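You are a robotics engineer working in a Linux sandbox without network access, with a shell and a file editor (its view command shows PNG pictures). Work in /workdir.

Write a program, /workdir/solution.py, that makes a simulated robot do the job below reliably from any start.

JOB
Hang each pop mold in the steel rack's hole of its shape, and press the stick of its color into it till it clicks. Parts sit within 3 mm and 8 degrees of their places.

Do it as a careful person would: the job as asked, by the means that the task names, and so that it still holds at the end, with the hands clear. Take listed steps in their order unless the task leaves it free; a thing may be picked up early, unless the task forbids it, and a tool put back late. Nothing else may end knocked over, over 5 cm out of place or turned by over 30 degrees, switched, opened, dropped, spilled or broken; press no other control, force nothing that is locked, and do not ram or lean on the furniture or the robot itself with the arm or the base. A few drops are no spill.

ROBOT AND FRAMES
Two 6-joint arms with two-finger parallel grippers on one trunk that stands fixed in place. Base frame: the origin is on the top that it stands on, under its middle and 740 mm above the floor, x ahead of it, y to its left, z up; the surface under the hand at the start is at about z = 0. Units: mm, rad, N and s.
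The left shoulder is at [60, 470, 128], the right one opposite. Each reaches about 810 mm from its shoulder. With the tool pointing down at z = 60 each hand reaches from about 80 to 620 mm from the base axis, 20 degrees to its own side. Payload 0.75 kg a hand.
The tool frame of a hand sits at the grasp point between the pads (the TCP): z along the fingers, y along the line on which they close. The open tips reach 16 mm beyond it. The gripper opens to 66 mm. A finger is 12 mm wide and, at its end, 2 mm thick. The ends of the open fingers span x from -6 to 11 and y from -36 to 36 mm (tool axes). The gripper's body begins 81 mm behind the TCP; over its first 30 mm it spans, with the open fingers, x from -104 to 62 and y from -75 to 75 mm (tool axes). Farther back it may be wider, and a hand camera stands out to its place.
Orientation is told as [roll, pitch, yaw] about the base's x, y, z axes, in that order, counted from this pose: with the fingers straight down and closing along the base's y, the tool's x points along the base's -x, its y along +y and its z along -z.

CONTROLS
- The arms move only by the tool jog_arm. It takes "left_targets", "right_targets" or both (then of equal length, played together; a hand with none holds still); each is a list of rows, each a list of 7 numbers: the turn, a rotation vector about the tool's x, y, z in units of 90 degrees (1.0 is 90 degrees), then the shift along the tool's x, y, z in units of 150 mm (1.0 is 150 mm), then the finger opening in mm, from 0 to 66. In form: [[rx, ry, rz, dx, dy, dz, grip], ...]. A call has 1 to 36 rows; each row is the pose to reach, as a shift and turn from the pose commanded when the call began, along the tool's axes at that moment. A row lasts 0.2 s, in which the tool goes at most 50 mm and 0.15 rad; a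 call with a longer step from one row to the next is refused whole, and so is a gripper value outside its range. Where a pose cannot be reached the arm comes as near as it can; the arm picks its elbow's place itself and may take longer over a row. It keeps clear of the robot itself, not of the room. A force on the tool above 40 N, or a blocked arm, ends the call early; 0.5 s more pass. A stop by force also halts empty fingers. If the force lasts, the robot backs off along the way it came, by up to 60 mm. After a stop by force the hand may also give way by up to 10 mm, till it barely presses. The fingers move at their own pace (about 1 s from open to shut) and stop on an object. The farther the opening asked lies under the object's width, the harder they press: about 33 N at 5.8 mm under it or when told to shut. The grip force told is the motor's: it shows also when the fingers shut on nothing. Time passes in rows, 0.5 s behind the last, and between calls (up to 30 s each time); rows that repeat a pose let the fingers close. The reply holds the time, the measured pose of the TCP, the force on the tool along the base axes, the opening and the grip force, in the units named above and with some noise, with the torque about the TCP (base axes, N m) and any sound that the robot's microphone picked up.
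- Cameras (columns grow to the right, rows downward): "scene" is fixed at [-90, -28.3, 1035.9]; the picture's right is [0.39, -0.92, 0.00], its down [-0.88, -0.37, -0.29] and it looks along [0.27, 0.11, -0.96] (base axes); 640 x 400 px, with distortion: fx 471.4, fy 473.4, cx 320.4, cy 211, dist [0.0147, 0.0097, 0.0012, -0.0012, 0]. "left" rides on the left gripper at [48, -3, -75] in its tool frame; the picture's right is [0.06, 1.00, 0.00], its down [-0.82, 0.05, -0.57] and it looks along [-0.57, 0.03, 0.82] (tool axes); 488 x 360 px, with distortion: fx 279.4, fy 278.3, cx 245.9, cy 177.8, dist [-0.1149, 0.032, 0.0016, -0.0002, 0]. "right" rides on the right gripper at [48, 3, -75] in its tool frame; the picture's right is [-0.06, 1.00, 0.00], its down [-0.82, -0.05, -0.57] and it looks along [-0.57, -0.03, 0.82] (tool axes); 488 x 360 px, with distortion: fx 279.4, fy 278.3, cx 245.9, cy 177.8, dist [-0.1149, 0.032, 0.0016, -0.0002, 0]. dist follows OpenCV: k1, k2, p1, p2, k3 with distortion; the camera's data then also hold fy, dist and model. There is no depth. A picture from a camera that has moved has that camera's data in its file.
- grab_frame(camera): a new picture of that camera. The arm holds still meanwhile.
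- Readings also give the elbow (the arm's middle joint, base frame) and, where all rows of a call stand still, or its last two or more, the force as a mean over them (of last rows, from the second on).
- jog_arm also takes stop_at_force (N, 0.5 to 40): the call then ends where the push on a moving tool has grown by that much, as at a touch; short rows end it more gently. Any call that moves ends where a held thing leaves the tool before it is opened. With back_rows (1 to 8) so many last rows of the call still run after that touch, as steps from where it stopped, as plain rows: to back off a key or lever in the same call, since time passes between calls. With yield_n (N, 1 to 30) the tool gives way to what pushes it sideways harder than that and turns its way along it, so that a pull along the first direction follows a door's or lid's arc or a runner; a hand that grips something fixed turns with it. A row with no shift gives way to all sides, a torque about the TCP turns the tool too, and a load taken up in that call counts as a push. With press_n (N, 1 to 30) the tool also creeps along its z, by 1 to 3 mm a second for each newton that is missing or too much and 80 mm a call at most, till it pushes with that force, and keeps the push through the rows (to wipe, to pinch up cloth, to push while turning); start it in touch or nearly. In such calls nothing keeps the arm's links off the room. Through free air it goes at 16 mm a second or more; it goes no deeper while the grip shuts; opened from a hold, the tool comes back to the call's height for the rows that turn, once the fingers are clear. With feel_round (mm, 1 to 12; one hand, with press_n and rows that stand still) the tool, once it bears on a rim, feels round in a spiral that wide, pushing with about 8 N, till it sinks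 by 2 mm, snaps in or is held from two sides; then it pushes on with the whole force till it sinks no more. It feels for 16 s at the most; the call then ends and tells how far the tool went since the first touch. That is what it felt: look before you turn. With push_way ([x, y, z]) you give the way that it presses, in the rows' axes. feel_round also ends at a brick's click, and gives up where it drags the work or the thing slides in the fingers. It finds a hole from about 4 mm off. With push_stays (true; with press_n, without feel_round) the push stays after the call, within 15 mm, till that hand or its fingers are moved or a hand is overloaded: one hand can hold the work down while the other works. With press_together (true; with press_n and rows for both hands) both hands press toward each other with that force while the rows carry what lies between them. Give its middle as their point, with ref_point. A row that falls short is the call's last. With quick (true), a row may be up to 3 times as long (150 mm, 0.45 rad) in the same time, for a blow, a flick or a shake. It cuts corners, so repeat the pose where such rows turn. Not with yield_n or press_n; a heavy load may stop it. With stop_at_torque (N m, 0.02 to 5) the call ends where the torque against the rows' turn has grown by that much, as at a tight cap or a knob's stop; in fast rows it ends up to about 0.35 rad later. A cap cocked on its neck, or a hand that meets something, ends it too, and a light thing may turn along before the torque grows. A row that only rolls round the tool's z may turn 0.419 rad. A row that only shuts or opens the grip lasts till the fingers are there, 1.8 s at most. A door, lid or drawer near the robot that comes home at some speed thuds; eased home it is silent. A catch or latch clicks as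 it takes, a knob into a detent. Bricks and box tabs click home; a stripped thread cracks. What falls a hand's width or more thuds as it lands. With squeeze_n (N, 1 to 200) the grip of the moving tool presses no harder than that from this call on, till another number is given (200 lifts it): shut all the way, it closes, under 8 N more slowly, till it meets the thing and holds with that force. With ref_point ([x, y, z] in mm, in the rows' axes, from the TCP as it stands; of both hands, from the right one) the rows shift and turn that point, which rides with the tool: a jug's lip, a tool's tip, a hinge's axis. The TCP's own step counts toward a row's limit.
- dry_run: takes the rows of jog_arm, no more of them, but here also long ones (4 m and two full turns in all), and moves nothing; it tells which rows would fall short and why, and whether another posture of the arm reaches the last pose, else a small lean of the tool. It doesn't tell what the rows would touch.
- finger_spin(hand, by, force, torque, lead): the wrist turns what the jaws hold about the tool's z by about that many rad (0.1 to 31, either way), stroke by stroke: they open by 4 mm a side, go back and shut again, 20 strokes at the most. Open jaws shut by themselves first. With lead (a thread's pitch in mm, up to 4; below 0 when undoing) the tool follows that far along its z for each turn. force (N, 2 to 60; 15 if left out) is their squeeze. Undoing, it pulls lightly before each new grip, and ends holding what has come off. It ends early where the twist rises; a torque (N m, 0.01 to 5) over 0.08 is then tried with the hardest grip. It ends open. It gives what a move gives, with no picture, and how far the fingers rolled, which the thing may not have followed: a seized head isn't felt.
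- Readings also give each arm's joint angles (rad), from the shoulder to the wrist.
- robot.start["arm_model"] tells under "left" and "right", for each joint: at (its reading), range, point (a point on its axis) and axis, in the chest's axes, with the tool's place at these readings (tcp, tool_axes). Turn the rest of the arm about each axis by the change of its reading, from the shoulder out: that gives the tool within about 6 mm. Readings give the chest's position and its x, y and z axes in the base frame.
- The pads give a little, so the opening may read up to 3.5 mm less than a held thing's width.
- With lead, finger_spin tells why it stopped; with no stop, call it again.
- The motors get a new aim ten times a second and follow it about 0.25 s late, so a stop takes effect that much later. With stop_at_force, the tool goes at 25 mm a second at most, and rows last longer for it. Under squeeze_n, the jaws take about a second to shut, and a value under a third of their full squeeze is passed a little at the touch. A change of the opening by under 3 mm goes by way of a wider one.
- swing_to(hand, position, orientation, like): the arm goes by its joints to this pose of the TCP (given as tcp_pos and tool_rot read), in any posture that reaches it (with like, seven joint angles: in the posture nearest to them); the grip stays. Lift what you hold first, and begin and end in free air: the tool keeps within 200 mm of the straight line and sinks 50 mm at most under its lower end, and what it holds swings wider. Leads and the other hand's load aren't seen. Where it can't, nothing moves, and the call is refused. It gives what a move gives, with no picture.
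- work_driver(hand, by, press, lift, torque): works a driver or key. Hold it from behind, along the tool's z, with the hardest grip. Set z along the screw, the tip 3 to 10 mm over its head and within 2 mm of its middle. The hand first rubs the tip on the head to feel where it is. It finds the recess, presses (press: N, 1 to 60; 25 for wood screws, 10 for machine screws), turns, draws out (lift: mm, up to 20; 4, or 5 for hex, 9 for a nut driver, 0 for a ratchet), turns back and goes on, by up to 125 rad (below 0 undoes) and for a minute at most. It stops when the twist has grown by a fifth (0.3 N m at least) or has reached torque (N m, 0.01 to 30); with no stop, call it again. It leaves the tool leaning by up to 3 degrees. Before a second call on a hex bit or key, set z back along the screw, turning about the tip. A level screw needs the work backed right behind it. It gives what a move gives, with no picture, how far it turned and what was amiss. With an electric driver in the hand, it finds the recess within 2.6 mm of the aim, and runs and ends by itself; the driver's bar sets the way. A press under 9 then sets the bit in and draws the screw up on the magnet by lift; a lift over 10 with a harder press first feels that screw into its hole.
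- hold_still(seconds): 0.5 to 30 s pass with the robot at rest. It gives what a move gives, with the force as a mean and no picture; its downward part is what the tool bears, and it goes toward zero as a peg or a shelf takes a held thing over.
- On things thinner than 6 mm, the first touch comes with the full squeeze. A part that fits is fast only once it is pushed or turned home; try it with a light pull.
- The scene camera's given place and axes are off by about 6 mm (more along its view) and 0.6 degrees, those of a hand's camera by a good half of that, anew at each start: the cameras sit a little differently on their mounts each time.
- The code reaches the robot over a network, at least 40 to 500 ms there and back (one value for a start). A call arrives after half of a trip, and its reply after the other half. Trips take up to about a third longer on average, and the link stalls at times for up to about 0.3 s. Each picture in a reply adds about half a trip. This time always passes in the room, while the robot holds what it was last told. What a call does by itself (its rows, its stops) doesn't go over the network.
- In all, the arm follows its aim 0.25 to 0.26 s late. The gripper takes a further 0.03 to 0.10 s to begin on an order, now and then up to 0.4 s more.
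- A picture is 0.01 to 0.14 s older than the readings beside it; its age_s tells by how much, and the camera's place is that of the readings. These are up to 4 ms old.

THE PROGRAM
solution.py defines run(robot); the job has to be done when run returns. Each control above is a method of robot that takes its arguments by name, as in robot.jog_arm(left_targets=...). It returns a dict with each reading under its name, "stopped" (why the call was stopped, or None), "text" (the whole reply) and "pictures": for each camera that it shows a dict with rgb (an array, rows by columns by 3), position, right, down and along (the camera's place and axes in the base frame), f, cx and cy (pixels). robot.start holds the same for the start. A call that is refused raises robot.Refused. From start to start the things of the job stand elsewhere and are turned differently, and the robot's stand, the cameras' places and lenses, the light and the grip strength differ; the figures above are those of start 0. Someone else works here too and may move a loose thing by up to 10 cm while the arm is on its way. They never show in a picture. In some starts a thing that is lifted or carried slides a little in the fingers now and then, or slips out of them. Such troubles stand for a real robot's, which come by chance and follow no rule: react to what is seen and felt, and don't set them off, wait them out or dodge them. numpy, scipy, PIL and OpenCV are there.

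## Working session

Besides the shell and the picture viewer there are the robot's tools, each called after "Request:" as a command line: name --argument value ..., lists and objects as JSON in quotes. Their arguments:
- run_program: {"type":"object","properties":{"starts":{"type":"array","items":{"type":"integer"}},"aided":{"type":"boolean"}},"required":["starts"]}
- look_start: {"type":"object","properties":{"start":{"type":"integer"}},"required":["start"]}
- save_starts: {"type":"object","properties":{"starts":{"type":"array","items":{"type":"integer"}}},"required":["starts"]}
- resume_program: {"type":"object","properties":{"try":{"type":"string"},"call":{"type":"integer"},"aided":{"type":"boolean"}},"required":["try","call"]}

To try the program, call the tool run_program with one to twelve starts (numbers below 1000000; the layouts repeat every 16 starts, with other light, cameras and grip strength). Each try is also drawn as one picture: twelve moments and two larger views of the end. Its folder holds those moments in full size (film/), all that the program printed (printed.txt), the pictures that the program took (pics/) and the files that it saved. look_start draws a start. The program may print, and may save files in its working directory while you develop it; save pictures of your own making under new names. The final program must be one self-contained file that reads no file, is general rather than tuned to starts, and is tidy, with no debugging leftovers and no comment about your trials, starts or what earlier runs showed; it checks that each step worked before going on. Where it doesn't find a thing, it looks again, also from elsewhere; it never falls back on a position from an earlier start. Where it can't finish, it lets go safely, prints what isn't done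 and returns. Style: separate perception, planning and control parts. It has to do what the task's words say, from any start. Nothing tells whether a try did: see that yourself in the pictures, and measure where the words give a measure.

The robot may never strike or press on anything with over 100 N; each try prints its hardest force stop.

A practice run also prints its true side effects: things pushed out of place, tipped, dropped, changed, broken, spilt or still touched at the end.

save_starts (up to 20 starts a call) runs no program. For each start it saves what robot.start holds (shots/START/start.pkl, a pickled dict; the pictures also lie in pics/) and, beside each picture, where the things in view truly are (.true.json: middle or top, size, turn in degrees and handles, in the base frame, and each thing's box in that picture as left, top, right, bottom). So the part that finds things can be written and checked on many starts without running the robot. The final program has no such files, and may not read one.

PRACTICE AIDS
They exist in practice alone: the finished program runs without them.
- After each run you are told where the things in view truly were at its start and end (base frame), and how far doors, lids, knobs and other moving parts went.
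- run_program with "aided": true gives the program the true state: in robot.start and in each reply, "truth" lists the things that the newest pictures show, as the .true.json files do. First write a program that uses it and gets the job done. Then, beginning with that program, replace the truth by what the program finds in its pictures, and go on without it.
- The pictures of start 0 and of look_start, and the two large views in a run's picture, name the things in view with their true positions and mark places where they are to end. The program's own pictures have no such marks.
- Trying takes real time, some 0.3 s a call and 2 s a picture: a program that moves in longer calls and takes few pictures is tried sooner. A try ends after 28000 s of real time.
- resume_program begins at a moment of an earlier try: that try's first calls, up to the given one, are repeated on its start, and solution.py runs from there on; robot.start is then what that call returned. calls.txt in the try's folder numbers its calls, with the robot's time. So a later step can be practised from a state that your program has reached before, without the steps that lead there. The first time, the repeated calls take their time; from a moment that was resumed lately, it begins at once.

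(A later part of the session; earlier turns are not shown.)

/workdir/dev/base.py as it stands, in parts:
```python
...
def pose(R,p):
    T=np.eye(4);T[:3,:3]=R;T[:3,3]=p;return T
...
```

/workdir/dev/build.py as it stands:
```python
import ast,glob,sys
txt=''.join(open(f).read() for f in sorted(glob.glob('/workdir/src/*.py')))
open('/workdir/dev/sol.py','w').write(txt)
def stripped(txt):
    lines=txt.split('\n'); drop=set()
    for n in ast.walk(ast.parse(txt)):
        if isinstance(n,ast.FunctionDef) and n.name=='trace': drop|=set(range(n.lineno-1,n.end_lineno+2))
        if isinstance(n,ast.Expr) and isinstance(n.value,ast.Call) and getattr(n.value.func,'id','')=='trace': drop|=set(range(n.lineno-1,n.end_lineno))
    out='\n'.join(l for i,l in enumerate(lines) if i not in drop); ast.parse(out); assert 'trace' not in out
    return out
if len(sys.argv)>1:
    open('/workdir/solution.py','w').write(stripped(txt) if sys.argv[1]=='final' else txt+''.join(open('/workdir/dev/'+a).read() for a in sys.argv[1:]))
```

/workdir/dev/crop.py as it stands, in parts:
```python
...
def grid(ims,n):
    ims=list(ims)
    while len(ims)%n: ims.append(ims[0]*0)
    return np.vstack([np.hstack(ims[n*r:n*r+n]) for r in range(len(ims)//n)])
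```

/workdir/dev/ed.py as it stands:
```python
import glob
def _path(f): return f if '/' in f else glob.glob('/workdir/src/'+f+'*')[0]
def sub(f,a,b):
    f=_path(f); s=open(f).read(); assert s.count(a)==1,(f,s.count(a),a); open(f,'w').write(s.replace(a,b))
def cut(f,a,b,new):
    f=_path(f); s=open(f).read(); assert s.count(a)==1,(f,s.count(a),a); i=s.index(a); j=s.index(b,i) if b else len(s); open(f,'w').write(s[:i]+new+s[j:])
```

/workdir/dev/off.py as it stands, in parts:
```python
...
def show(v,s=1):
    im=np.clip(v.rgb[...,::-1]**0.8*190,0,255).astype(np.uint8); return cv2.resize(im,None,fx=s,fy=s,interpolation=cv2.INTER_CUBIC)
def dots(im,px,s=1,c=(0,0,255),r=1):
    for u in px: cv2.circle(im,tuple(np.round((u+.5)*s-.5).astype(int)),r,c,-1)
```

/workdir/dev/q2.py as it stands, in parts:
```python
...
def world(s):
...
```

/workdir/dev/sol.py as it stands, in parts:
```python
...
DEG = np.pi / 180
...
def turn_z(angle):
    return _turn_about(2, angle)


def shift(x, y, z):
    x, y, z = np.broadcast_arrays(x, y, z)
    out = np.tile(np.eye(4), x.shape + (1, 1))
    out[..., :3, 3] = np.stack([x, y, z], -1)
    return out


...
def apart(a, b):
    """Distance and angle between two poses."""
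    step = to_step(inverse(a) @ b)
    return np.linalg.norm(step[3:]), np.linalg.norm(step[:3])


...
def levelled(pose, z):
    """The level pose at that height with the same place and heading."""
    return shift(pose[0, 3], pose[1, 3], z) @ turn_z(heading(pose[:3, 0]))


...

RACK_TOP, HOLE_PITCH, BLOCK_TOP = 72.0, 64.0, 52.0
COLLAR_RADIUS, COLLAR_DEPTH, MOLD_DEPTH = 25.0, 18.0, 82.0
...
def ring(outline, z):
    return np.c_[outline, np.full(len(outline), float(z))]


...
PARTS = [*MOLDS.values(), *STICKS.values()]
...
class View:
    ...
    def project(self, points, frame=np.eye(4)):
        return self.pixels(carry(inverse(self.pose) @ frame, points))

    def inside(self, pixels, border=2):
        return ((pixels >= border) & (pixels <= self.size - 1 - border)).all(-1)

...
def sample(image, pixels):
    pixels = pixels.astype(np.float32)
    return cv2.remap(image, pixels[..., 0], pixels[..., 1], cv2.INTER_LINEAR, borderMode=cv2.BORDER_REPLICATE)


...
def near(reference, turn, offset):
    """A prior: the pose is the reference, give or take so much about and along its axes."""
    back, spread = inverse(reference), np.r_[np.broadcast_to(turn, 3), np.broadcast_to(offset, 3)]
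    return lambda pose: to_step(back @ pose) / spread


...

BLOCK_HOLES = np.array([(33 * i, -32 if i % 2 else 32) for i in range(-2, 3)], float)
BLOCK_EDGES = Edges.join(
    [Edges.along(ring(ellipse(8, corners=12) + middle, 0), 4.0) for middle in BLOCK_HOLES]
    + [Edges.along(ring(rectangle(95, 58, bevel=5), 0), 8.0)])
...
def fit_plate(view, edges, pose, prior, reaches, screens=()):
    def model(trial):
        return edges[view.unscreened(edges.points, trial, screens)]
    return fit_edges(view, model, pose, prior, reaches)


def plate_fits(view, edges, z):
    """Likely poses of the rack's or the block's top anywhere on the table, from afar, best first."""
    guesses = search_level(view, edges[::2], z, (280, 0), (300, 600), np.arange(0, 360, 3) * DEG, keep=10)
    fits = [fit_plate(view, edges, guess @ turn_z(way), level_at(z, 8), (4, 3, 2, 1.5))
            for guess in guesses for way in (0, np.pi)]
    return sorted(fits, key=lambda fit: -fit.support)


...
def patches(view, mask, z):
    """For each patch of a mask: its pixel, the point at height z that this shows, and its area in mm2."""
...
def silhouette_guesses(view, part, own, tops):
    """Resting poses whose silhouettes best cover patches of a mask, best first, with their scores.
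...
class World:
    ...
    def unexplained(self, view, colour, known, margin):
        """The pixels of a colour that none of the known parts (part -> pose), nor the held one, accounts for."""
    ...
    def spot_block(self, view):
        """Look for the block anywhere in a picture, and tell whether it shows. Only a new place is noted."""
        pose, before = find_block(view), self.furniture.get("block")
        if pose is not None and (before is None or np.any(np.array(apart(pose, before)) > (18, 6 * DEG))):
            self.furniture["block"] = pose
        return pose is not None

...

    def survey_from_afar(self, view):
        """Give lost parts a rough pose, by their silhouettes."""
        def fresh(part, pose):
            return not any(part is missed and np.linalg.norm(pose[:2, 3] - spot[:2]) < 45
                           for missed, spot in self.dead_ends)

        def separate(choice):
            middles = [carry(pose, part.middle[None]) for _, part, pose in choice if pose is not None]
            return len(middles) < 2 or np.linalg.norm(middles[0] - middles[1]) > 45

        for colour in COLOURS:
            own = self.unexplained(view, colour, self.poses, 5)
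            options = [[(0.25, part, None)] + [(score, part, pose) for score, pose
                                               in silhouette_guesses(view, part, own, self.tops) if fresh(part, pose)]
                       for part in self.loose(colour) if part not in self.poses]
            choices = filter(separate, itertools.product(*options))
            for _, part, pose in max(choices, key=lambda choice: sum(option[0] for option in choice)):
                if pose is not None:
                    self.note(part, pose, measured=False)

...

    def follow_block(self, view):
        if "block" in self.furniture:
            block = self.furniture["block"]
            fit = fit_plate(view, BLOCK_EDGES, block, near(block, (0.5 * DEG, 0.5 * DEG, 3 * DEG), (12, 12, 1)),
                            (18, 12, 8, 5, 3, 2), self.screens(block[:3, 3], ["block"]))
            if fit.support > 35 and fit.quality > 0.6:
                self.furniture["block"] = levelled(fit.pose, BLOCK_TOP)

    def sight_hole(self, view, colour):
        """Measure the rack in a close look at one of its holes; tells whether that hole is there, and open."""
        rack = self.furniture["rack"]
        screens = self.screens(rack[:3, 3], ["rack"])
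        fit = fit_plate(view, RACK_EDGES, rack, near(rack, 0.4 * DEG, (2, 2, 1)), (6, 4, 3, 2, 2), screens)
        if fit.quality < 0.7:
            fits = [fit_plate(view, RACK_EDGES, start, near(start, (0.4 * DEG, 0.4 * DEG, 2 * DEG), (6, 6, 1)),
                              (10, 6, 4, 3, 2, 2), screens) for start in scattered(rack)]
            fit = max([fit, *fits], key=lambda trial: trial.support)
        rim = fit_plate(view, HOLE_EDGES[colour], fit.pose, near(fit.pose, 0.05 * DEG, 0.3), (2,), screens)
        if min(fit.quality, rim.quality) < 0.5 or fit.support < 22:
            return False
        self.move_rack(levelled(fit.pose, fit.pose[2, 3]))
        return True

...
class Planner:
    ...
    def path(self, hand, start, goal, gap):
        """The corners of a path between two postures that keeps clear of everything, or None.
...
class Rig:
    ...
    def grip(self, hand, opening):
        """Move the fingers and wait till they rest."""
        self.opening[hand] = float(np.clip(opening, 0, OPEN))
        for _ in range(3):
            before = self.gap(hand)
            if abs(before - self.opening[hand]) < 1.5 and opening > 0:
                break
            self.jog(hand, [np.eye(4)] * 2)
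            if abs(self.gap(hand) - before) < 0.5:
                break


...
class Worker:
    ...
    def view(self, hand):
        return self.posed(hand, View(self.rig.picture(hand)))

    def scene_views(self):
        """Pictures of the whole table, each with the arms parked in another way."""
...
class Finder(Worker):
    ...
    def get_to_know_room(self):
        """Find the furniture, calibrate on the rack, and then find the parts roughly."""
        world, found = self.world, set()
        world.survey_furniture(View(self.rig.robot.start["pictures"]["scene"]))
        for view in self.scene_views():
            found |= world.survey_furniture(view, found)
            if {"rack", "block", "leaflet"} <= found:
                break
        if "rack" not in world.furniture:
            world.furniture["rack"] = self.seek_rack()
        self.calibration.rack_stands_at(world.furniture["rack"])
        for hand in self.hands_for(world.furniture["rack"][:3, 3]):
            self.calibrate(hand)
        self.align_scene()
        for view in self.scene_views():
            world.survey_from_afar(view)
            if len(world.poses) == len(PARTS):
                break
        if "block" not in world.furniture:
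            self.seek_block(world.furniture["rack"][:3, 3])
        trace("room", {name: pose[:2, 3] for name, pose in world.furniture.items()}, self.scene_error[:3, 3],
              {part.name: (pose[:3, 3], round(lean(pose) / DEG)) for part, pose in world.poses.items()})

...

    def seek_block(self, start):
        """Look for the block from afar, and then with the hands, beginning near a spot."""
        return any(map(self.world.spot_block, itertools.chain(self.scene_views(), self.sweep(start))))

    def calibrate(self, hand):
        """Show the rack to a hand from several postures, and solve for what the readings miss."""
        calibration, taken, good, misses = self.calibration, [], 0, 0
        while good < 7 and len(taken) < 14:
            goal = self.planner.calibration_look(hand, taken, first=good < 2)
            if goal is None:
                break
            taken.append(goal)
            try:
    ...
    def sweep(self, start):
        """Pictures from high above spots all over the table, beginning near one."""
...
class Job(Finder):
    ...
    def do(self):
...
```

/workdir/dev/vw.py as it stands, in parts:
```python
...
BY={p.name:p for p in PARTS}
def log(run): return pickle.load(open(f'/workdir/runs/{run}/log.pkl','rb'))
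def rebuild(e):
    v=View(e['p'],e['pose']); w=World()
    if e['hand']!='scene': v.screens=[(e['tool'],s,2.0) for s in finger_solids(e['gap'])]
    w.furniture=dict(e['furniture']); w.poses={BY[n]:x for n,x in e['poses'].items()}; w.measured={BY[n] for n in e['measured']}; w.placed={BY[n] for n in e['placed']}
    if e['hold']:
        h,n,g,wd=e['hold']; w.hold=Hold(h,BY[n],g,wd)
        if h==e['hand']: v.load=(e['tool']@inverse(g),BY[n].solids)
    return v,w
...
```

```bash
cd /workdir && awk '$1>=505 && $1<=625' runs/027_start40005/say.txt | grep -v -E "adv|find_block" | cut -c1-200 | head -40; grep -h "room" runs/027_start40005/say.txt | cut -c1-900; cd dev; python3 vw.py 027_start40005 554 556 559 562 588 590
```

```text
514 found orange stick [  39.5 -224.3   23.3] 63
516 pick orange stick right slant 43 tilt 20 21.6 to [234.4  29.2  92. ] 0 True
518   last look [-2.2  0.2  1.8  0.2 -0.3 -1. ]
526   gripped 20.7
528   hold 20.7 [ 0.1 -1.8 -0.   1.1  0.1  0.2]
529 put orange stick [234.4  29.2  92. ] True
531   home seen True [235.3  28.4  91.1]
534   hold 20.7 [-0.1 -0.2  0.   0.2 -0.  -0.2]
543   pre-press [ 0.2 -0.7  0.7] [0.9, 2.2, -2.3]
544 HEARD/STOP snap None
544   press 8 False [ 1.2  0.8 -0.5] [0.8, 5.0, 9.4] snap None
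545   eased [ 1.1  0.6 -0.4] [-0.7, -3.3, 1.0]
550 seated orange stick [1.2 0.3 0.1 0.3]
554 not found green stick [232.6 465.1  25.8]
590 found green stick [ 350.1 -104.    25.8] 112
592 pick green stick right slant 28 tilt 84 2.8 to [ 490.  -390.    24.8] 68 False
595   last look [-0.3  0.3  3.4  0.1 -0.8 -0.9]
603   gripped 1.8
605   hold 1.8 [-1.2  1.1  0.2  0.6 -0.3 -1.8]
606 put green stick [ 490.  -390.    24.8] False
608   hold 1.8 [-0.1  0.2  0.1 -0.  -0.   0.5]
618 found green stick [ 493.  -387.4   24.9] 67
620 pick green stick right slant 47 tilt 20 12.6 to [239.2 -35.1  92.5] 0 True
622   last look [-0.6  0.2  3.5  0.9 -0.   0.5]
88 room {'rack': array([235.1,  29.4]), 'carton': array([661.4, 481.9]), 'leaflet': array([455.8,  11.5]), 'block': array([ 254. , -337.2])} [-10.1  -4.    0. ] {'purple mold': (array([ 192.8, -383.2,  134. ]), 0), 'purple stick': (array([ 216.7, -387.3,   45.8]), 180), 'red mold': (array([ 95.4, -14.5,  82. ]), 0), 'red stick': (array([ 407.9, -381. ,   25.8]), 116), 'orange mold': (array([365.2, 336.2,  82. ]), 0), 'orange stick': (array([-19.2, -87.1,  23.9]), 63), 'green mold': (array([203.9, 419.9, 134. ]), 0), 'green stick': (array([232.6, 465.1,  25.8]), 116), 'yellow mold': (array([182., 298., 134.]), 0), 'yellow stick': (array([209.7, 336.7,  25.8]), 116)}
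```

View /workdir/view/a.png

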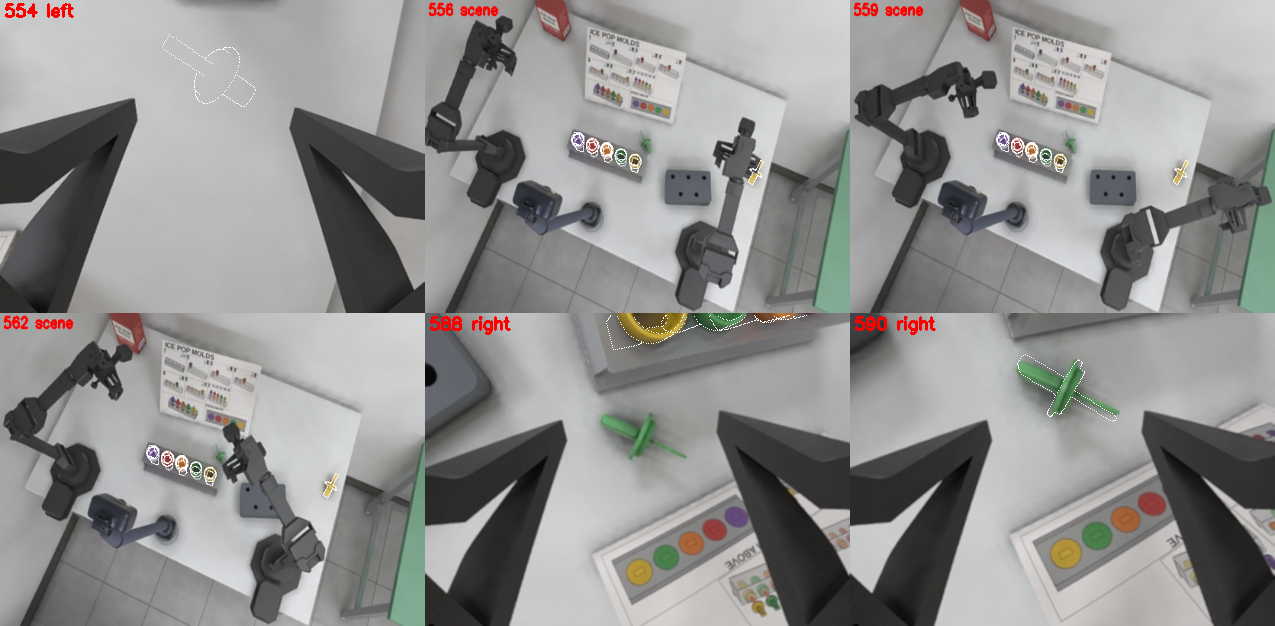

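```bash
cd /workdir/dev && sed -n '/^def silhouette_guesses/,/^def [a-r]/p' sol.py | head -70; cat > gs.py <<'EOF'
from vw import *
d=log('027_start40005'); V={e['n']:e for e in d['views']}
for n in (556,559,562):
    v,w=rebuild(V[n]); part=BY['green stick']
    own=w.unexplained(v,'green',w.poses,5)
    print(n,v.pose[:3,3],[(px.round(),sp.round(),round(a)) for px,sp,a in patches(v,own,25.0)])
    print([(round(s,2),p[:3,3].round()) for s,p in silhouette_guesses(v,part,own,w.tops)][:4])
EOF
python3 gs.py
```

```text
def silhouette_guesses(view, part, own, tops):
    """Resting poses whose silhouettes best cover patches of a mask, best first, with their scores.

    tops(spot) gives the heights of what the part could rest on there.
    """
    hidden = np.zeros(own.shape, np.uint8)
    for pose, solid, _ in view.screens:
        view.paint(hidden, pose, [solid])
    worth = np.where(own, 1.0, np.where(view.labels == View.NEUTRAL, -1.0, -0.4) * (hidden == 0)).astype(np.float32)
    best = []
    for pixel, spot, area in patches(view, own, 40.0):
        if 350 < area < 25000:
            kept = []
            guesses = patch_guesses(view, part, worth, pixel, spot, area, tops(spot))
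            for score, pose in sorted(guesses, key=lambda guess: -guess[0]):
                new_way = all(way_up(pose) != way_up(known) for _, known in kept)
                if new_way or (len(kept) < 4 and not any(alike(pose, known, 20, 25 * DEG) for _, known in kept)):
                    kept.append((score, pose))
            best += kept
    return sorted(best, key=lambda guess: -guess[0])


def patch_guesses(view, part, worth, pixel, spot, area, heights):
556 [-251.28 -315.77 1539.9 ] [(array([283., 120.]), array([484., 111.,  25.]), 253), (array([351., 140.]), array([ 500., -106.,   25.]), 486), (array([334., 185.]), array([ 344., -112.,   25.]), 918)]
[(np.float64(0.11), array([ 351., -104.,   27.])), (np.float64(-0.01), array([ 341., -103.,   27.])), (np.float64(-0.04), array([ 337., -107.,   25.])), (np.float64(-0.08), array([ 323., -123.,   25.]))]
559 [-251.28 -315.77 1539.9 ] [(array([283., 120.]), array([484., 111.,  25.]), 253), (array([351., 140.]), array([ 500., -105.,   25.]), 495), (array([334., 185.]), array([ 344., -112.,   25.]), 910)]
[(np.float64(0.1), array([ 352., -103.,   27.])), (np.float64(-0.04), array([ 342., -102.,   27.])), (np.float64(-0.05), array([ 339., -106.,   25.])), (np.float64(-0.12), array([ 348., -102.,   25.]))]
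562 [-251.28 -315.77 1539.9 ] [(array([283., 120.]), array([484., 111.,  25.]), 262), (array([351., 139.]), array([ 504., -105.,   25.]), 262), (array([333., 184.]), array([ 347., -108.,   25.]), 772)]
[(np.float64(0.05), array([ 350., -105.,   27.])), (np.float64(-0.06), array([ 322., -129.,   25.])), (np.float64(-0.07), array([ 339., -106.,   25.])), (np.float64(-0.08), array([ 341., -102.,   27.]))]
```

```bash
cd /workdir/dev && cat > bl3.py <<'EOF'
from vw import *
import sol
def fb(view):
    holes = ring(BLOCK_HOLES, 0)
    for fit in plate_fits(view, BLOCK_EDGES, BLOCK_TOP):
        inside, *beside = (sample(view.grey, view.project(holes + (step, 0, 0), fit.pose)[None])[0] for step in (0, -17, 17))
        k=(inside < np.min(beside, axis=0) - 0.25).sum()
        if fit.support > 0.5 * len(BLOCK_EDGES) and k >= 3:
            return fit,k
    return None,0
cases={'022_start173205':[249],'022_start2013':[74],'025_start3007':[183],'026_start3015':[295],'026_start40002':[661],
 '027_start40001':[64,67,70,73],'027_start40005':[86,88],'026_start40001':[16,27,51,53,54,115,278]}
ims=[]
for r,ns in cases.items():
    d=log(r); V={e['n']:e for e in d['views']}
    for n in ns:
        v,w=rebuild(V[n]); f,k=fb(v)
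        print(r,n,None if f is None else (round(f.count/len(BLOCK_EDGES),2),round(f.support/len(BLOCK_EDGES),2),round(f.quality,2),k),flush=True)
        if f is not None and len(ims)<6:
            im=show(v,0.87); px=v.project(BLOCK_EDGES.points,f.pose); dots(im,px[v.inside(px)],0.87); ims.append(im)
cv2.imwrite('/workdir/view/a.png',grid(ims,3))
EOF
python3 bl3.py; grep -v -E "^[0-9a-z_]+ [0-9]+ [0-9]+ [0-9]+$" bl2.out
```

```text
022_start173205 249 (0.79, np.float64(0.53), np.float64(0.67), np.int64(5))
022_start2013 74 (0.88, np.float64(0.68), np.float64(0.78), np.int64(4))
025_start3007 183 (0.88, np.float64(0.63), np.float64(0.72), np.int64(4))
026_start3015 295 (1.0, np.float64(0.88), np.float64(0.88), np.int64(5))
026_start40002 661 (0.8, np.float64(0.5), np.float64(0.63), np.int64(3))
027_start40001 64 None
027_start40001 67 None
027_start40001 70 None
027_start40001 73 (0.69, np.float64(0.65), np.float64(0.94), np.int64(4))
027_start40005 86 None
027_start40005 88 (0.67, np.float64(0.57), np.float64(0.85), np.int64(4))
026_start40001 16 (0.78, np.float64(0.76), np.float64(0.97), np.int64(5))
026_start40001 27 (0.66, np.float64(0.58), np.float64(0.88), np.int64(4))
026_start40001 51 (0.54, np.float64(0.52), np.float64(0.97), np.int64(3))
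026_start40001 53 (0.87, np.float64(0.55), np.float64(0.63), np.int64(3))
026_start40001 54 (0.87, np.float64(0.55), np.float64(0.63), np.int64(3))
026_start40001 115 (0.96, np.float64(0.9), np.float64(0.93), np.int64(5))
026_start40001 278 (0.98, np.float64(0.83), np.float64(0.85), np.int64(5))
022_start173205 649 scene 34 179
022_start173205 249 right 33 180
022_start2013 74 left 30 180
025_start3007 183 left 31 180
026_start3015 295 left 19 1
026_start40002 661 left 64 0
```

View /workdir/view/a.png

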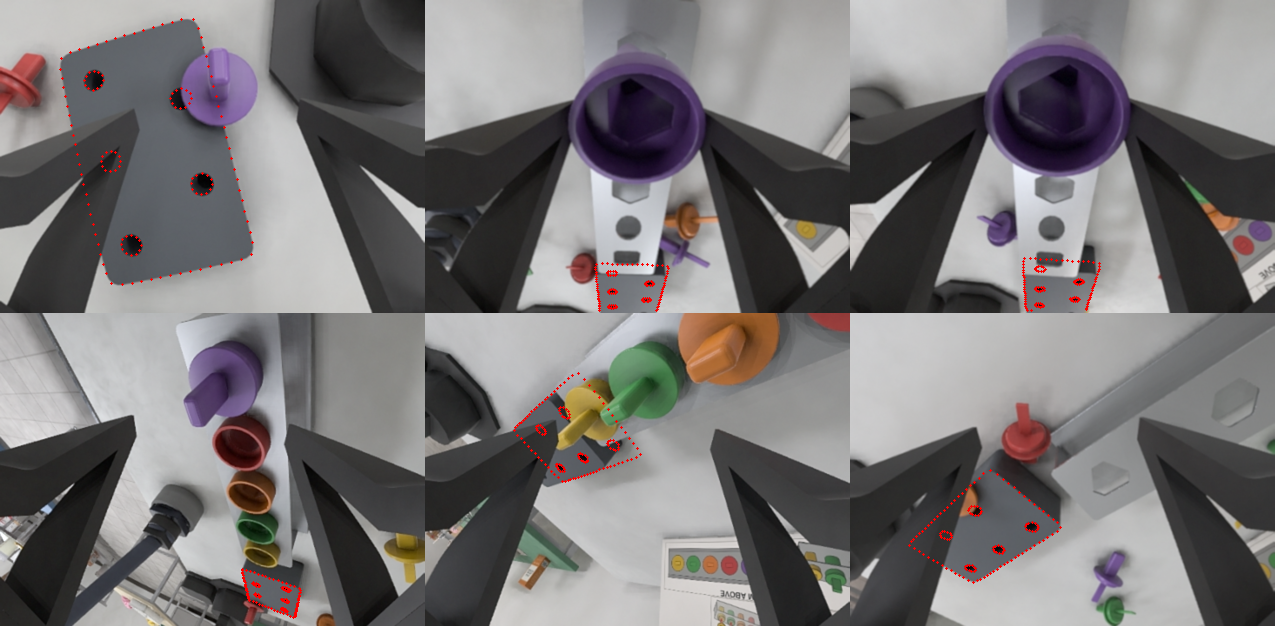

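```bash
cd /workdir/dev && cat > edit_e.py <<'EOF'
from ed import *
cut('f_','    def follow_block(self','    def sight_hole','''    def follow_block(self, view):
        """Measure the block. It may have been taken some holes along, so those poses are tried as well."""
        if "block" not in self.furniture:
            return
        block = self.furniture["block"]
        screens = self.screens(block[:3, 3], ["block"])
        fit, *others = (fit_plate(view, BLOCK_EDGES, start, near(start, (0.5 * DEG, 0.5 * DEG, 3 * DEG), (12, 12, 1)),
                                  (18, 12, 8, 5, 3, 2), screens)
                        for start in (block @ shift(BLOCK_PITCH * i, 0, 0) @ turn_z(np.pi * i) for i in (0, -1, 1, -2, 2)))
        fit = max([fit, *(trial for trial in others if trial.merit > 1.5 * fit.merit + 10)],
                  key=lambda trial: trial.merit)
        if fit.support > 35 and fit.quality > 0.6:
            self.furniture["block"] = levelled(fit.pose, BLOCK_TOP)

''')
sub('c_','''BLOCK_HOLES = np.array([(33 * i,''','''BLOCK_HOLES = np.array([(BLOCK_PITCH * i,''')
sub('b_','''RACK_TOP, HOLE_PITCH, BLOCK_TOP = 72.0, 64.0, 52.0''','''RACK_TOP, HOLE_PITCH = 72.0, 64.0
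BLOCK_TOP, BLOCK_PITCH = 52.0, 33.0''')
sub('f_','''    def survey_from_afar(self, view):
        """Give lost parts a rough pose, by their silhouettes."""''','''    def survey_from_afar(self, view, sought=None):
        """Give lost parts a rough pose, by their silhouettes. For a part that is sought, a faint likeness will do."""''')
sub('f_','''            options = [[(0.25, part, None)] + [(score, part, pose) for score, pose
                                               in silhouette_guesses(view, part, own, self.tops) if fresh(part, pose)]
''','''            options = [[(0.03 if part is sought else 0.25, part, None)]
                       + [(score, part, pose) for score, pose in silhouette_guesses(view, part, own, self.tops)
                          if fresh(part, pose)]
''')
sub('i_','''            for _ in range(3):
                world.survey_from_afar(view)
''','''            for sought in (None, None, None, part):
                world.survey_from_afar(view, sought)
''')
sub('i_','''        for view in self.scene_views():
            world.survey_from_afar(view)
            if len(world.poses) == len(PARTS):
                break
        if "block" not in world.furniture:
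            self.seek_block(world.furniture["rack"][:3, 3])
''','''        self.survey_parts()
        if "block" not in world.furniture and self.seek_block():
            self.survey_parts()
''')
cut('i_','    def seek_block(self','    def calibrate(self','''    def seek_block(self):
        """Look for the block from afar, and then with the hands; tells whether it was found."""
        views = itertools.chain(self.scene_views(), self.sweep(self.world.furniture["rack"][:3, 3]))
        return any(map(self.world.spot_block, views))

    def survey_parts(self):
        """Find all parts anew, roughly and from afar."""
        for index, view in enumerate(self.scene_views()):
            if index == 0:
                self.world.poses.clear()
            self.world.survey_from_afar(view)
            if len(self.world.poses) == len(PARTS):
                break

''')
EOF
python3 edit_e.py && python3 build.py && cat > bl4.py <<'EOF'
from vw import *
import glob,os,time
runs=sorted(os.path.basename(os.path.dirname(p)) for p in glob.glob('/workdir/runs/02[2-7]*/log.pkl'))
runs=runs[int(sys.argv[1])::2]
for r in runs:
    d=log(r); V=[e for e in d['views'] if 'block' in e['furniture']]
    t=d['truth'].get('drying block')
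    if not V or not t: continue
    mid=np.array(next(v for k,v in t.items() if k.startswith('middle')))
    block=V[0]['furniture']['block']; errs=[np.linalg.norm(block[:2,3]-mid[:2])]; jumps=[]; t0=time.time(); k=0
    for e in V:
        if e['hand']=='scene' or e['n']<62 or e['hold'] or np.linalg.norm(e['pose'][:2,3]-mid[:2])>330: continue
        v,w=rebuild(e); w.furniture['block']=block; w.follow_block(v); new=w.furniture['block']; k+=1
        if apart(new,block)[0]>22: jumps.append((e['n'],round(np.linalg.norm(new[:2,3]-mid[:2]))))
        block=new; errs.append(np.linalg.norm(block[:2,3]-mid[:2]))
    print(r,'first',round(errs[0]),'max',round(max(errs[1:],default=0)),'last',round(errs[-1]),jumps,k,round((time.time()-t0)/max(k,1),2),flush=True)
EOF
(timeout 500 python3 bl4.py 0 > bl4a.out 2>&1 & timeout 500 python3 bl4.py 1 > bl4b.out 2>&1; wait); cat bl4a.out bl4b.out | cut -c1-150
```

```text
Traceback (most recent call last):
  File "/workdir/dev/bl4.py", line 9, in <module>
    mid=np.array(next(v for k,v in t.items() if k.startswith('middle')))
                 ~~~~^^^^^^^^^^^^^^^^^^^^^^^^^^^^^^^^^^^^^^^^^^^^^^^^^^
StopIteration
Traceback (most recent call last):
  File "/workdir/dev/bl4.py", line 9, in <module>
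    mid=np.array(next(v for k,v in t.items() if k.startswith('middle')))
                 ~~~~^^^^^^^^^^^^^^^^^^^^^^^^^^^^^^^^^^^^^^^^^^^^^^^^^^
StopIteration
```

```bash
cd /workdir/dev && python3 -c "
from vw import *
print(log('027_start40005')['truth']['drying block'])"
```

```text
{'name': 'drying block', 'centre': [251.0, -338.0, 26.0], 'size': [190.0, 116.0, 52.0], 'yaw': -70.0, 'tilt': 0, 'foot_top_z': [0.0, 52.0]}
```

```bash
cd /workdir/dev && sed -i "s/mid=np.array(next.*/mid=np.array(t['centre'])/" bl4.py && (timeout 500 python3 bl4.py 0 > bl4a.out 2>&1 & timeout 500 python3 bl4.py 1 > bl4b.out 2>&1; wait); cat bl4a.out bl4b.out | cut -c1-150
```

```text
023_start27183 first 9 max 9 last 5 [] 33 0.08
025_start3007 first 16 max 5 last 5 [] 43 0.08
026_start3000 first 10 max 3 last 2 [] 31 0.11
026_start3012 first 17 max 17 last 17 [] 32 0.14
026_start3014 first 13 max 2 last 2 [] 22 0.11
026_start40003 first 19 max 5 last 2 [] 39 0.13
026_start40005 first 14 max 14 last 4 [] 37 0.1
027_start40001 first 3 max 3 last 3 [] 30 0.13
025_start3000 first 10 max 10 last 3 [] 186 0.16
025_start3008 first 6 max 6 last 6 [] 27 0.14
026_start3007 first 16 max 6 last 5 [] 45 0.11
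026_start3013 first 4 max 4 last 2 [] 37 0.1
026_start3015 first 12 max 6 last 6 [] 21 0.14
026_start40002 first 2 max 3 last 1 [] 28 0.12
026_start40004 first 14 max 4 last 3 [] 28 0.1
026_start40006 first 9 max 9 last 2 [] 25 0.09
027_start40005 first 3 max 4 last 4 [] 43 0.08
```

```bash
cd /workdir/dev && sed "s/block=V\[0\]\['furniture'\]\['block'\];/block=V[0]['furniture']['block']@shift(33*(1-2*(len(V)%2)),0,0)@turn_z(np.pi);/" bl4.py > bl5.py && (timeout 500 python3 bl5.py 0 > bl4a.out 2>&1 & timeout 500 python3 bl5.py 1 > bl4b.out 2>&1; wait); cat bl4a.out bl4b.out | cut -c1-150
```

```text
023_start27183 first 30 max 30 last 5 [(409, 6)] 33 0.09
025_start3007 first 28 max 30 last 5 [(346, 4)] 43 0.11
026_start3000 first 27 max 3 last 2 [(179, 2)] 31 0.15
026_start3012 first 34 max 34 last 34 [] 32 0.14
026_start3014 first 45 max 2 last 2 [(136, 2)] 22 0.1
026_start40003 first 52 max 5 last 2 [(206, 5)] 39 0.13
026_start40005 first 35 max 35 last 4 [(249, 3)] 37 0.09
027_start40001 first 31 max 32 last 32 [] 30 0.13
025_start3000 first 27 max 27 last 3 [(153, 4)] 186 0.17
025_start3008 first 36 max 6 last 6 [(91, 5)] 27 0.11
026_start3007 first 28 max 30 last 5 [(187, 5)] 45 0.09
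026_start3013 first 37 max 37 last 2 [(264, 3)] 37 0.08
026_start3015 first 25 max 6 last 6 [(226, 4)] 21 0.14
026_start40002 first 33 max 33 last 1 [(589, 1)] 28 0.14
026_start40004 first 44 max 33 last 3 [(234, 3)] 28 0.11
026_start40006 first 39 max 39 last 2 [(483, 2)] 25 0.1
027_start40005 first 33 max 4 last 4 [(90, 3)] 43 0.09
```

```bash
cd /workdir/dev && cat > edit_f.py <<'EOF'
from ed import *
sub('i_','''        for index, view in enumerate(self.scene_views()):
            if index == 0:
                self.world.poses.clear()
''','''        self.world.poses.clear()
        for view in self.scene_views():
''')
cut('f_','''        screens = self.screens(block[:3, 3], ["block"])
        fit, *others''','''        if fit.support > 35''','''        screens = self.screens(block[:3, 3], ["block"])
        starts = [block @ shift(BLOCK_PITCH * i, 0, 0) @ turn_z(np.pi * i) for i in (0, -1, 1, -2, 2)]
        fits = [fit_plate(view, BLOCK_EDGES, start, near(start, (0.5 * DEG, 0.5 * DEG, 3 * DEG), (12, 12, 1)),
                          (18, 12, 8, 5, 3, 2), screens) for start in starts]
        best = max(fits, key=lambda trial: trial.merit)
        fit = best if best.merit > 1.5 * fits[0].merit + 10 else fits[0]
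''')
EOF
python3 edit_f.py && python3 build.py && cat > gs.py <<'EOF'
from vw import *
d=log('027_start40005'); V={e['n']:e for e in d['views']}
for n in (556,559,562):
    v,w=rebuild(V[n]); part=BY['green stick']
    w.survey_from_afar(v); a=part in w.poses
    w.survey_from_afar(v,part); print(n,a,w.poses.get(part,np.zeros((4,4)))[:3,3], w.spot_block(v), w.furniture['block'][:3,3])
EOF
python3 gs.py; timeout 200 python3 bl5.py 1 | cut -c1-100; cat ../src/a_geometry.py ../src/b_shapes.py
```

```text
556 False [ 351.47 -103.7    26.62] True [ 254.06 -336.42   52.  ]
559 False [ 351.63 -103.45   26.62] True [ 254.06 -336.42   52.  ]
562 False [ 350.25 -105.37   26.62] True [ 254.06 -336.42   52.  ]
025_start3000 first 27 max 27 last 3 [(153, 4)] 186 0.15
025_start3008 first 36 max 6 last 6 [(91, 5)] 27 0.13
026_start3007 first 28 max 30 last 5 [(187, 5)] 45 0.1
026_start3013 first 37 max 37 last 2 [(264, 3)] 37 0.09
026_start3015 first 25 max 6 last 6 [(226, 4)] 21 0.12
026_start40002 first 33 max 33 last 1 [(589, 1)] 28 0.11
026_start40004 first 44 max 33 last 3 [(234, 3)] 28 0.09
026_start40006 first 39 max 39 last 2 [(483, 2)] 25 0.09
027_start40005 first 33 max 4 last 4 [(90, 3)] 43 0.09
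"""Hang five pop molds in their rack and press each mold's stick home.

The program has five parts:
  geometry    rigid poses, the arms' kinematics, the shapes of the things
  perception  finds the things in pictures and calibrates the arms on the rack
  planning    chooses grasps, places and paths that touch nothing
  control     moves the soft arms along those paths
  job         the steps of the task, each one checked before the next

Units are mm and rad. A pose is a 4 x 4 matrix, in the base frame unless said otherwise.
"""
import contextlib
import copy
import itertools
from dataclasses import dataclass, field

import cv2
import numpy as np
from scipy.optimize import least_squares
from scipy.spatial import ConvexHull
from scipy.spatial.transform import Rotation

HANDS = ("left", "right")
DEG = np.pi / 180


# =====================================================================================
# Geometry: poses
# =====================================================================================

def _turn_about(axis, angle):
    angle = np.asarray(angle, float)
    i, j = (axis + 1) % 3, (axis + 2) % 3
    out = np.zeros(angle.shape + (4, 4))
    out[..., axis, axis] = out[..., 3, 3] = 1
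    out[..., i, i] = out[..., j, j] = np.cos(angle)
    out[..., j, i] = np.sin(angle)
    out[..., i, j] = -np.sin(angle)
    return out


def turn_x(angle):
    return _turn_about(0, angle)


def turn_y(angle):
    return _turn_about(1, angle)


def turn_z(angle):
    return _turn_about(2, angle)


def shift(x, y, z):
    x, y, z = np.broadcast_arrays(x, y, z)
    out = np.tile(np.eye(4), x.shape + (1, 1))
    out[..., :3, 3] = np.stack([x, y, z], -1)
    return out


def inverse(pose):
    return np.linalg.inv(pose)


def carry(pose, points):
    """Points (n x 3) given in a frame, as seen from outside it."""
    return points @ np.swapaxes(pose[..., :3, :3], -1, -2) + pose[..., None, :3, 3]


def to_pose(step):
    """The pose of a six-vector: rotation vector, then shift."""
    out = np.eye(4)
    out[:3, :3] = cv2.Rodrigues(np.asarray(step[:3], float))[0]
    out[:3, 3] = step[3:]
    return out


def to_step(pose):
    return np.r_[Rotation.from_matrix(pose[:3, :3]).as_rotvec(), pose[:3, 3]]


def between(a, b, share):
    return a @ to_pose(share * to_step(inverse(a) @ b))


def apart(a, b):
    """Distance and angle between two poses."""
    step = to_step(inverse(a) @ b)
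    return np.linalg.norm(step[3:]), np.linalg.norm(step[:3])


def moved(pose, offset):
    return shift(*offset) @ pose


def levelled(pose, z):
    """The level pose at that height with the same place and heading."""
    return shift(pose[0, 3], pose[1, 3], z) @ turn_z(heading(pose[:3, 0]))


def heading(vector):
    return np.arctan2(vector[1], vector[0])


def off_symmetry(angle, order):
    """How far an angle is from the nearest of so many evenly spread directions."""
    sector = 2 * np.pi / order
    return (angle + sector / 2) % sector - sector / 2


def lean(pose):
    """Angle between a frame's z axis and the vertical."""
    return np.arccos(np.clip(pose[2, 2], -1, 1))


def unit(vectors):
    return vectors / np.maximum(np.linalg.norm(vectors, axis=-1, keepdims=True), 1e-9)


def other(hand):
    return HANDS[1 - HANDS.index(hand)]


DOWN = turn_y(np.pi)


# =====================================================================================
# Geometry: kinematics of one arm
# =====================================================================================

class Kinematics:
    """A six-joint arm with a spherical wrist, built from the robot's own arm model."""

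    JOINTS = [0, 1, 3, 4, 5, 6]

    def __init__(self, model, chest):
        points = np.array(model["point"], float)
        shoulder, elbow, wrist = points[1], points[3], points[5]
        self.shoulder = shoulder + chest
        self.upper = np.linalg.norm(elbow - shoulder)
        self.fore = np.linalg.norm(wrist - elbow)
        self.hand = np.linalg.norm(np.array(model["tcp"]) - wrist)
        self.sense = np.sign(model["axis"][0][2])
        self.side = np.sign(self.shoulder[1])
        swing = self.sense * model["at"][0]
        outward = (elbow - shoulder) @ [np.cos(swing), np.sin(swing), 0]
        self.crook = np.arctan2(outward, elbow[2] - shoulder[2]) - model["at"][1]
        self.low, self.high = np.array(model["range"], float)[self.JOINTS].T

    def links(self, q):
        """Frames of the upper arm, the forearm and the tool for joint angles (... x 6)."""
        q = np.asarray(q, float)
        upper = shift(*self.shoulder) @ turn_z(self.sense * q[..., 0]) @ turn_y(q[..., 1] + self.crook)
        fore = upper @ shift(0, 0, self.upper) @ turn_y(q[..., 2] - self.crook)
        wrist = turn_z(self.sense * q[..., 3]) @ turn_y(q[..., 4]) @ turn_z(self.sense * q[..., 5])
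        return upper, fore, fore @ shift(0, 0, self.fore) @ wrist @ shift(0, 0, self.hand)

    def tool(self, q):
        return self.links(q)[2]

    def solve(self, pose):
        """Joint angles for tool poses, elbow up and wrist unflipped; NaN where out of reach."""
        wrist = pose[..., :3, 3] - self.hand * pose[..., :3, 2] - self.shoulder
        swing = np.arctan2(wrist[..., 1], wrist[..., 0])
        cosine = ((wrist ** 2).sum(-1) - self.upper ** 2 - self.fore ** 2) / (2 * self.upper * self.fore)
        bend = np.arccos(np.where(np.abs(cosine) <= 1, cosine, np.nan))
        rise = (np.arctan2(np.hypot(wrist[..., 0], wrist[..., 1]), wrist[..., 2])
                - np.arctan2(self.fore * np.sin(bend), self.upper + self.fore * np.cos(bend)))
        rest = turn_y(-rise - bend) @ turn_z(-swing) @ pose
        return np.stack([self.sense * swing, rise - self.crook, bend + self.crook,
                         self.sense * np.arctan2(rest[..., 1, 2], rest[..., 0, 2]),
                         np.arccos(np.clip(rest[..., 2, 2], -1, 1)),
                         self.sense * np.arctan2(rest[..., 2, 1], -rest[..., 2, 0])], -1)

    def leeway(self, q):
        """How far (rad) postures are from joint stops and singular postures; below 0: unusable."""
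        low = np.maximum(self.low, [-1.9, -9, self.crook + 0.3, -2.2, 0.25, -9])
        high = np.minimum(self.high, [2.7, 9, 9, 2.2, 9, 9])
        return np.nan_to_num(np.minimum(q - low, high - q).min(-1), nan=-1.0)


# =====================================================================================
# Geometry: shapes of the things
# =====================================================================================

COLOURS = ("purple", "red", "orange", "green", "yellow")      # in the order of the leaflet
HUES = dict(purple=272, red=359, orange=24, green=125, yellow=46)
SYMMETRY = dict(purple=3, red=24, orange=6, green=2, yellow=4)

# Two reaches each of: the rack's hole, the mold's top and foot, its cavity's top and floor.
CUTS = dict(purple=((19.8, 15.5), (19.8, 13.8), (16.9, 11.1), (15.3, 11.9), (16.5, 10.6)),
            red=((19.9, 19.9), (19.2, 19.2), (14.8, 14.8), (15.3, 15.3), (14.2, 14.2)),
            orange=((19.4, 19.4), (18.4, 18.4), (15.5, 15.5), (14.9, 14.9), (13.4, 13.4)),
            green=((23.5, 15.3), (22.3, 14.8), (18.2, 10.5), (18.3, 11.5), (16.8, 10.6)),
            yellow=((17.6, 21.7), (16.4, 21.0), (14.1, 19.0), (13.6, 16.9), (12.1, 16.2)))

RACK_TOP, HOLE_PITCH = 72.0, 64.0
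BLOCK_TOP, BLOCK_PITCH = 52.0, 33.0
COLLAR_RADIUS, COLLAR_DEPTH, MOLD_DEPTH = 25.0, 18.0, 82.0
CAP_RADIUS, CAP_TOP, PLUG_DEPTH, HANDLE_TOP, BLADE_DEPTH = 27.0, 4.0, 6.0, 45.8, 49.8
HANDLE_HALF, HANDLE_ROUNDING, BLADE_HALF = (10.8, 6.3), 1.2, (5.9, 1.4)
LEAFLET_LEAN = 27 * DEG
OPEN = 66.0                  # the fingers' widest gap
FINGERTIP = 16.5             # how far they reach along the tool's z
PINCH = (2.5, 0.0, 8.0)      # the middle of their tips' pads, in the tool's frame
PAD_GIVE = 0.65              # by how much their gap reads under the width that they hold


def polygon(reaches):
    """The convex outline whose sides, at evenly spread directions, lie that far from the middle."""
    angles = np.arange(len(reaches)) * 2 * np.pi / len(reaches)
    normals = np.c_[np.cos(angles), np.sin(angles)]
    return np.array([np.linalg.solve(normals[[i - 1, i]], [reaches[i - 1], reaches[i]])
                     for i in range(len(reaches))])


def ellipse(a, b=None, corners=36):
    angles = np.arange(corners) * 2 * np.pi / corners
    return np.c_[a * np.cos(angles), (b or a) * np.sin(angles)]


def rectangle(a, b, bevel=0.0):
    if not bevel:
        return np.array([[a, -b], [a, b], [-a, b], [-a, -b]], float)
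    corner = (a + b - bevel) / np.sqrt(2)
    return polygon([a, corner, b, corner] * 2)


def section(colour, reaches):
    """The outline that goes with a colour: triangle, circle, hexagon, oval or square."""
    if colour in ("red", "green"):
        return ellipse(*reaches, corners=24)
    return polygon(reaches * 4) if colour == "yellow" else polygon(reaches * 3) @ [[0, 1], [-1, 0]]


def ring(outline, z):
    return np.c_[outline, np.full(len(outline), float(z))]


class Solid:
    """A convex body, given by its corners."""

    def __init__(self, *rings):
        self.corners = np.vstack(rings)
        self.planes = np.unique(np.round(ConvexHull(self.corners).equations, 5), axis=0)
        self.low, self.high = self.corners.min(0), self.corners.max(0)

    def blocks(self, eye, points, margin):
        """Which sight lines from the eye to the points pass through the body, grown by margin."""
        start = self.planes[:, :3] @ eye + self.planes[:, 3] - margin
        slope = (points - eye) @ self.planes[:, :3].T
        crossing = -start / np.where(np.abs(slope) < 1e-9, 1e-9, slope)
        enters = np.where(slope < 0, crossing, 0).max(1)
        leaves = np.where(slope >= 0, crossing, 1).min(1)
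        return np.maximum(enters, 0) < np.minimum(leaves, 1)

    def distance(self, points, horizon):
        """How far points are outside the body, at the least; rough beyond the horizon."""
        gaps = np.linalg.norm(np.maximum(np.maximum(self.low - points, points - self.high), 0), axis=1)
        close = gaps < horizon
        nearest = (points[close] @ self.planes[:, :3].T + self.planes[:, 3]).max(1)
        gaps[close] = np.where(gaps[close] > 0, np.maximum(gaps[close], nearest), nearest)
        return gaps


def box(x, y, z):
    return Solid(np.array(list(itertools.product(x, y, z)), float))


def cylinder(radius, bottom, top, corners=12):
    return Solid(ring(ellipse(radius, corners=corners), bottom), ring(ellipse(radius, corners=corners), top))


def finger_solids(gap):
    """The two fingers in the tool's frame: for each, the tapering tip and the knuckle."""
    tip = np.array([[7.5, 0, 16.5], [7.5, 1.6, 16.5], [-2.3, 0, 16.5], [-2.3, 1.6, 16.5],
                    [21, 0, -50], [21, 31, -50], [-26, 7, -50], [-26, 31, -50]])
    knuckle = np.array(list(itertools.product((-28, 27), (3, 34), (-81, -40))), float)
    return [Solid((corners + [0, gap / 2, 0]) * [1, side, 1]) for side in (-1, 1) for corners in (tip, knuckle)]


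def hole(colour):
    """A hole's frame in the rack's frame."""
    return shift(HOLE_PITCH * (COLOURS.index(colour) - 2), 0, 0)


# The rack's and the block's origins are the middles of their top faces; the leaflet's is the
# middle of its foot, with y to its back.
FURNITURE = dict(
    rack=[box((-170, 170), (-40, 40), (-3, 0)), box((-170, 170), (-50, 50), (-RACK_TOP, 3 - RACK_TOP)),
          box((-170, -158), (-40, 40), (-RACK_TOP, 0)), box((158, 170), (-40, 40), (-RACK_TOP, 0))],
    block=[box((-95, 95), (-58, 58), (-BLOCK_TOP, 0))],
    leaflet=[Solid(ring(rectangle(215, 100) + [0, 95], 0), ring(rectangle(215, 10) + [0, 138], 270))],
    carton=[cylinder(90, 0, 180)])

# The parts of the robot that never move: the camera's mast and the arms' feet, with the room it keeps round these.
STAND = [(np.eye(4), cylinder(52, 0, 45)), (np.eye(4), cylinder(34, 0, 110)), (np.eye(4), cylinder(24, 0, 700)),
         (np.eye(4), box((-90, 110), (-110, 110), (540, 800)))] + [
    (shift(60, 470 * side, 0), solid) for side in (-1, 1)
    for solid in (cylinder(118, 0, 32), cylinder(85, 0, 98), cylinder(56, 0, 170), box((-200, 0), (-65, 65), (0, 70)))]

# The room that a parked arm takes up.
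PARKED = {hand: (shift(60, 460 * side, 0), box((-60, 320), (-90, 90), (290, 540)))
          for hand, side in zip(HANDS, (1, -1))}


class Mold:
    """Its origin is the middle of its rim, z up, turned like its hole."""

    def __init__(self, colour):
        self.colour, self.name, self.symmetry = colour, f"{colour} mold", SYMMETRY[colour]
        _, top, foot, ledge, floor = (section(colour, reaches) for reaches in CUTS[colour])
        collar, lip = ellipse(COLLAR_RADIUS), ellipse(COLLAR_RADIUS - 0.5)
        self.solids = [Solid(ring(lip, 0), ring(collar, -0.5), ring(collar, -COLLAR_DEPTH)),
                       Solid(ring(top, -COLLAR_DEPTH), ring(foot, -MOLD_DEPTH))]
        self.openings = [ring(ellipse(21.9), 0), ring(ledge, -15), ring(floor, -79.5)]
        self.middle = np.array([0, 0, -35.0])
        self.rolls = np.arange(0, 360 / self.symmetry, 20) * DEG
        self.hull = np.vstack([ring(ellipse(COLLAR_RADIUS, corners=12), z) for z in (0, -COLLAR_DEPTH)]
                              + [ring(ellipse(20, corners=8), z) for z in (-40, -60, -MOLD_DEPTH)])
        self.crown = self.hull[:24]          # the part of it that shows when it is home
        self.at_home = self                  # what to look for then
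        self.standing, self.lying = rest(self, np.eye(4)), rest(self, turn_x(82 * DEG))
        self.rests = [(1.0, self.standing), (0.8, rest(self, turn_x(np.pi)))]
        self.rests += [(0.85, pose) for pose in HEADINGS @ self.lying]


class Stick:
    """Its origin is the middle of its cap's underside, z along the handle, x along the handle's width."""

    def __init__(self, colour):
        self.colour, self.name, self.symmetry = colour, f"{colour} stick", 2
        cap, lip = ellipse(CAP_RADIUS), ellipse(CAP_RADIUS - 0.5)
        handle, blade = rectangle(*HANDLE_HALF, bevel=2.5), rectangle(*BLADE_HALF)
        self.solids = [Solid(ring(lip, 0), ring(cap, 0.5), ring(cap, CAP_TOP - 0.5), ring(lip, CAP_TOP)),
                       Solid(ring(ellipse(21.5), 0), ring(ellipse(21.5), 1 - PLUG_DEPTH),
                             ring(ellipse(20.5), -PLUG_DEPTH)),
                       Solid(ring(handle, CAP_TOP), ring(handle, HANDLE_TOP - 2.5),
                             ring(rectangle(*np.subtract(HANDLE_HALF, 2.5)), HANDLE_TOP)),
                       Solid(ring(blade, -PLUG_DEPTH), ring(blade, -BLADE_DEPTH))]
        self.openings = []
        self.middle = np.array([0, 0, 3.0])
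        self.rolls = np.arange(0, 180, 30) * DEG
        self.hull = np.vstack([ring(ellipse(CAP_RADIUS, corners=12), 2), ring(handle[::2], HANDLE_TOP),
                               ring(blade, -BLADE_DEPTH), [[0, 0, -25], [0, 0, 25]]])
        self.crown = self.hull[:16]
        self.at_home = copy.copy(self)       # cap and handle, on top of the mold's collar
        self.at_home.solids = [self.solids[0], self.solids[2], MOLDS[colour].solids[0]]
        edgeways = turn_z(np.pi / 2)
        self.on_handle = [rest(self, turn_x(116.3 * DEG)), rest(self, turn_x(109.5 * DEG) @ edgeways)]
        self.on_blade = [rest(self, turn_x(63 * DEG)), rest(self, turn_x(68 * DEG) @ edgeways)]
        self.rests = [(0.95, pose) for pose in HEADINGS[:12:3] @ shift(0, 0, PLUG_DEPTH)]
        self.rests += [(0.9, pose) for pose in HEADINGS[:12:3] @ rest(self, turn_x(np.pi))]
        for odds, lying in zip((1.0, 0.9, 0.97, 0.87), self.on_handle + self.on_blade):
            self.rests += [(odds, pose) for pose in HEADINGS @ lying]


HEADINGS = turn_z(np.arange(24) * 15 * DEG)


def rest(part, turned):
    """The pose in which a part, turned like that, touches the table."""
    return moved(turned, (0, 0, -min(carry(turned, solid.corners)[:, 2].min() for solid in part.solids)))


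def way_up(pose):
    return "upright" if lean(pose) < 30 * DEG else "lying" if lean(pose) < 150 * DEG else "upside down"


def upright_stick(part, pose):
    return isinstance(part, Stick) and way_up(pose) == "upright"


MOLDS = {colour: Mold(colour) for colour in COLOURS}
STICKS = {colour: Stick(colour) for colour in COLOURS}
PARTS = [*MOLDS.values(), *STICKS.values()]
```

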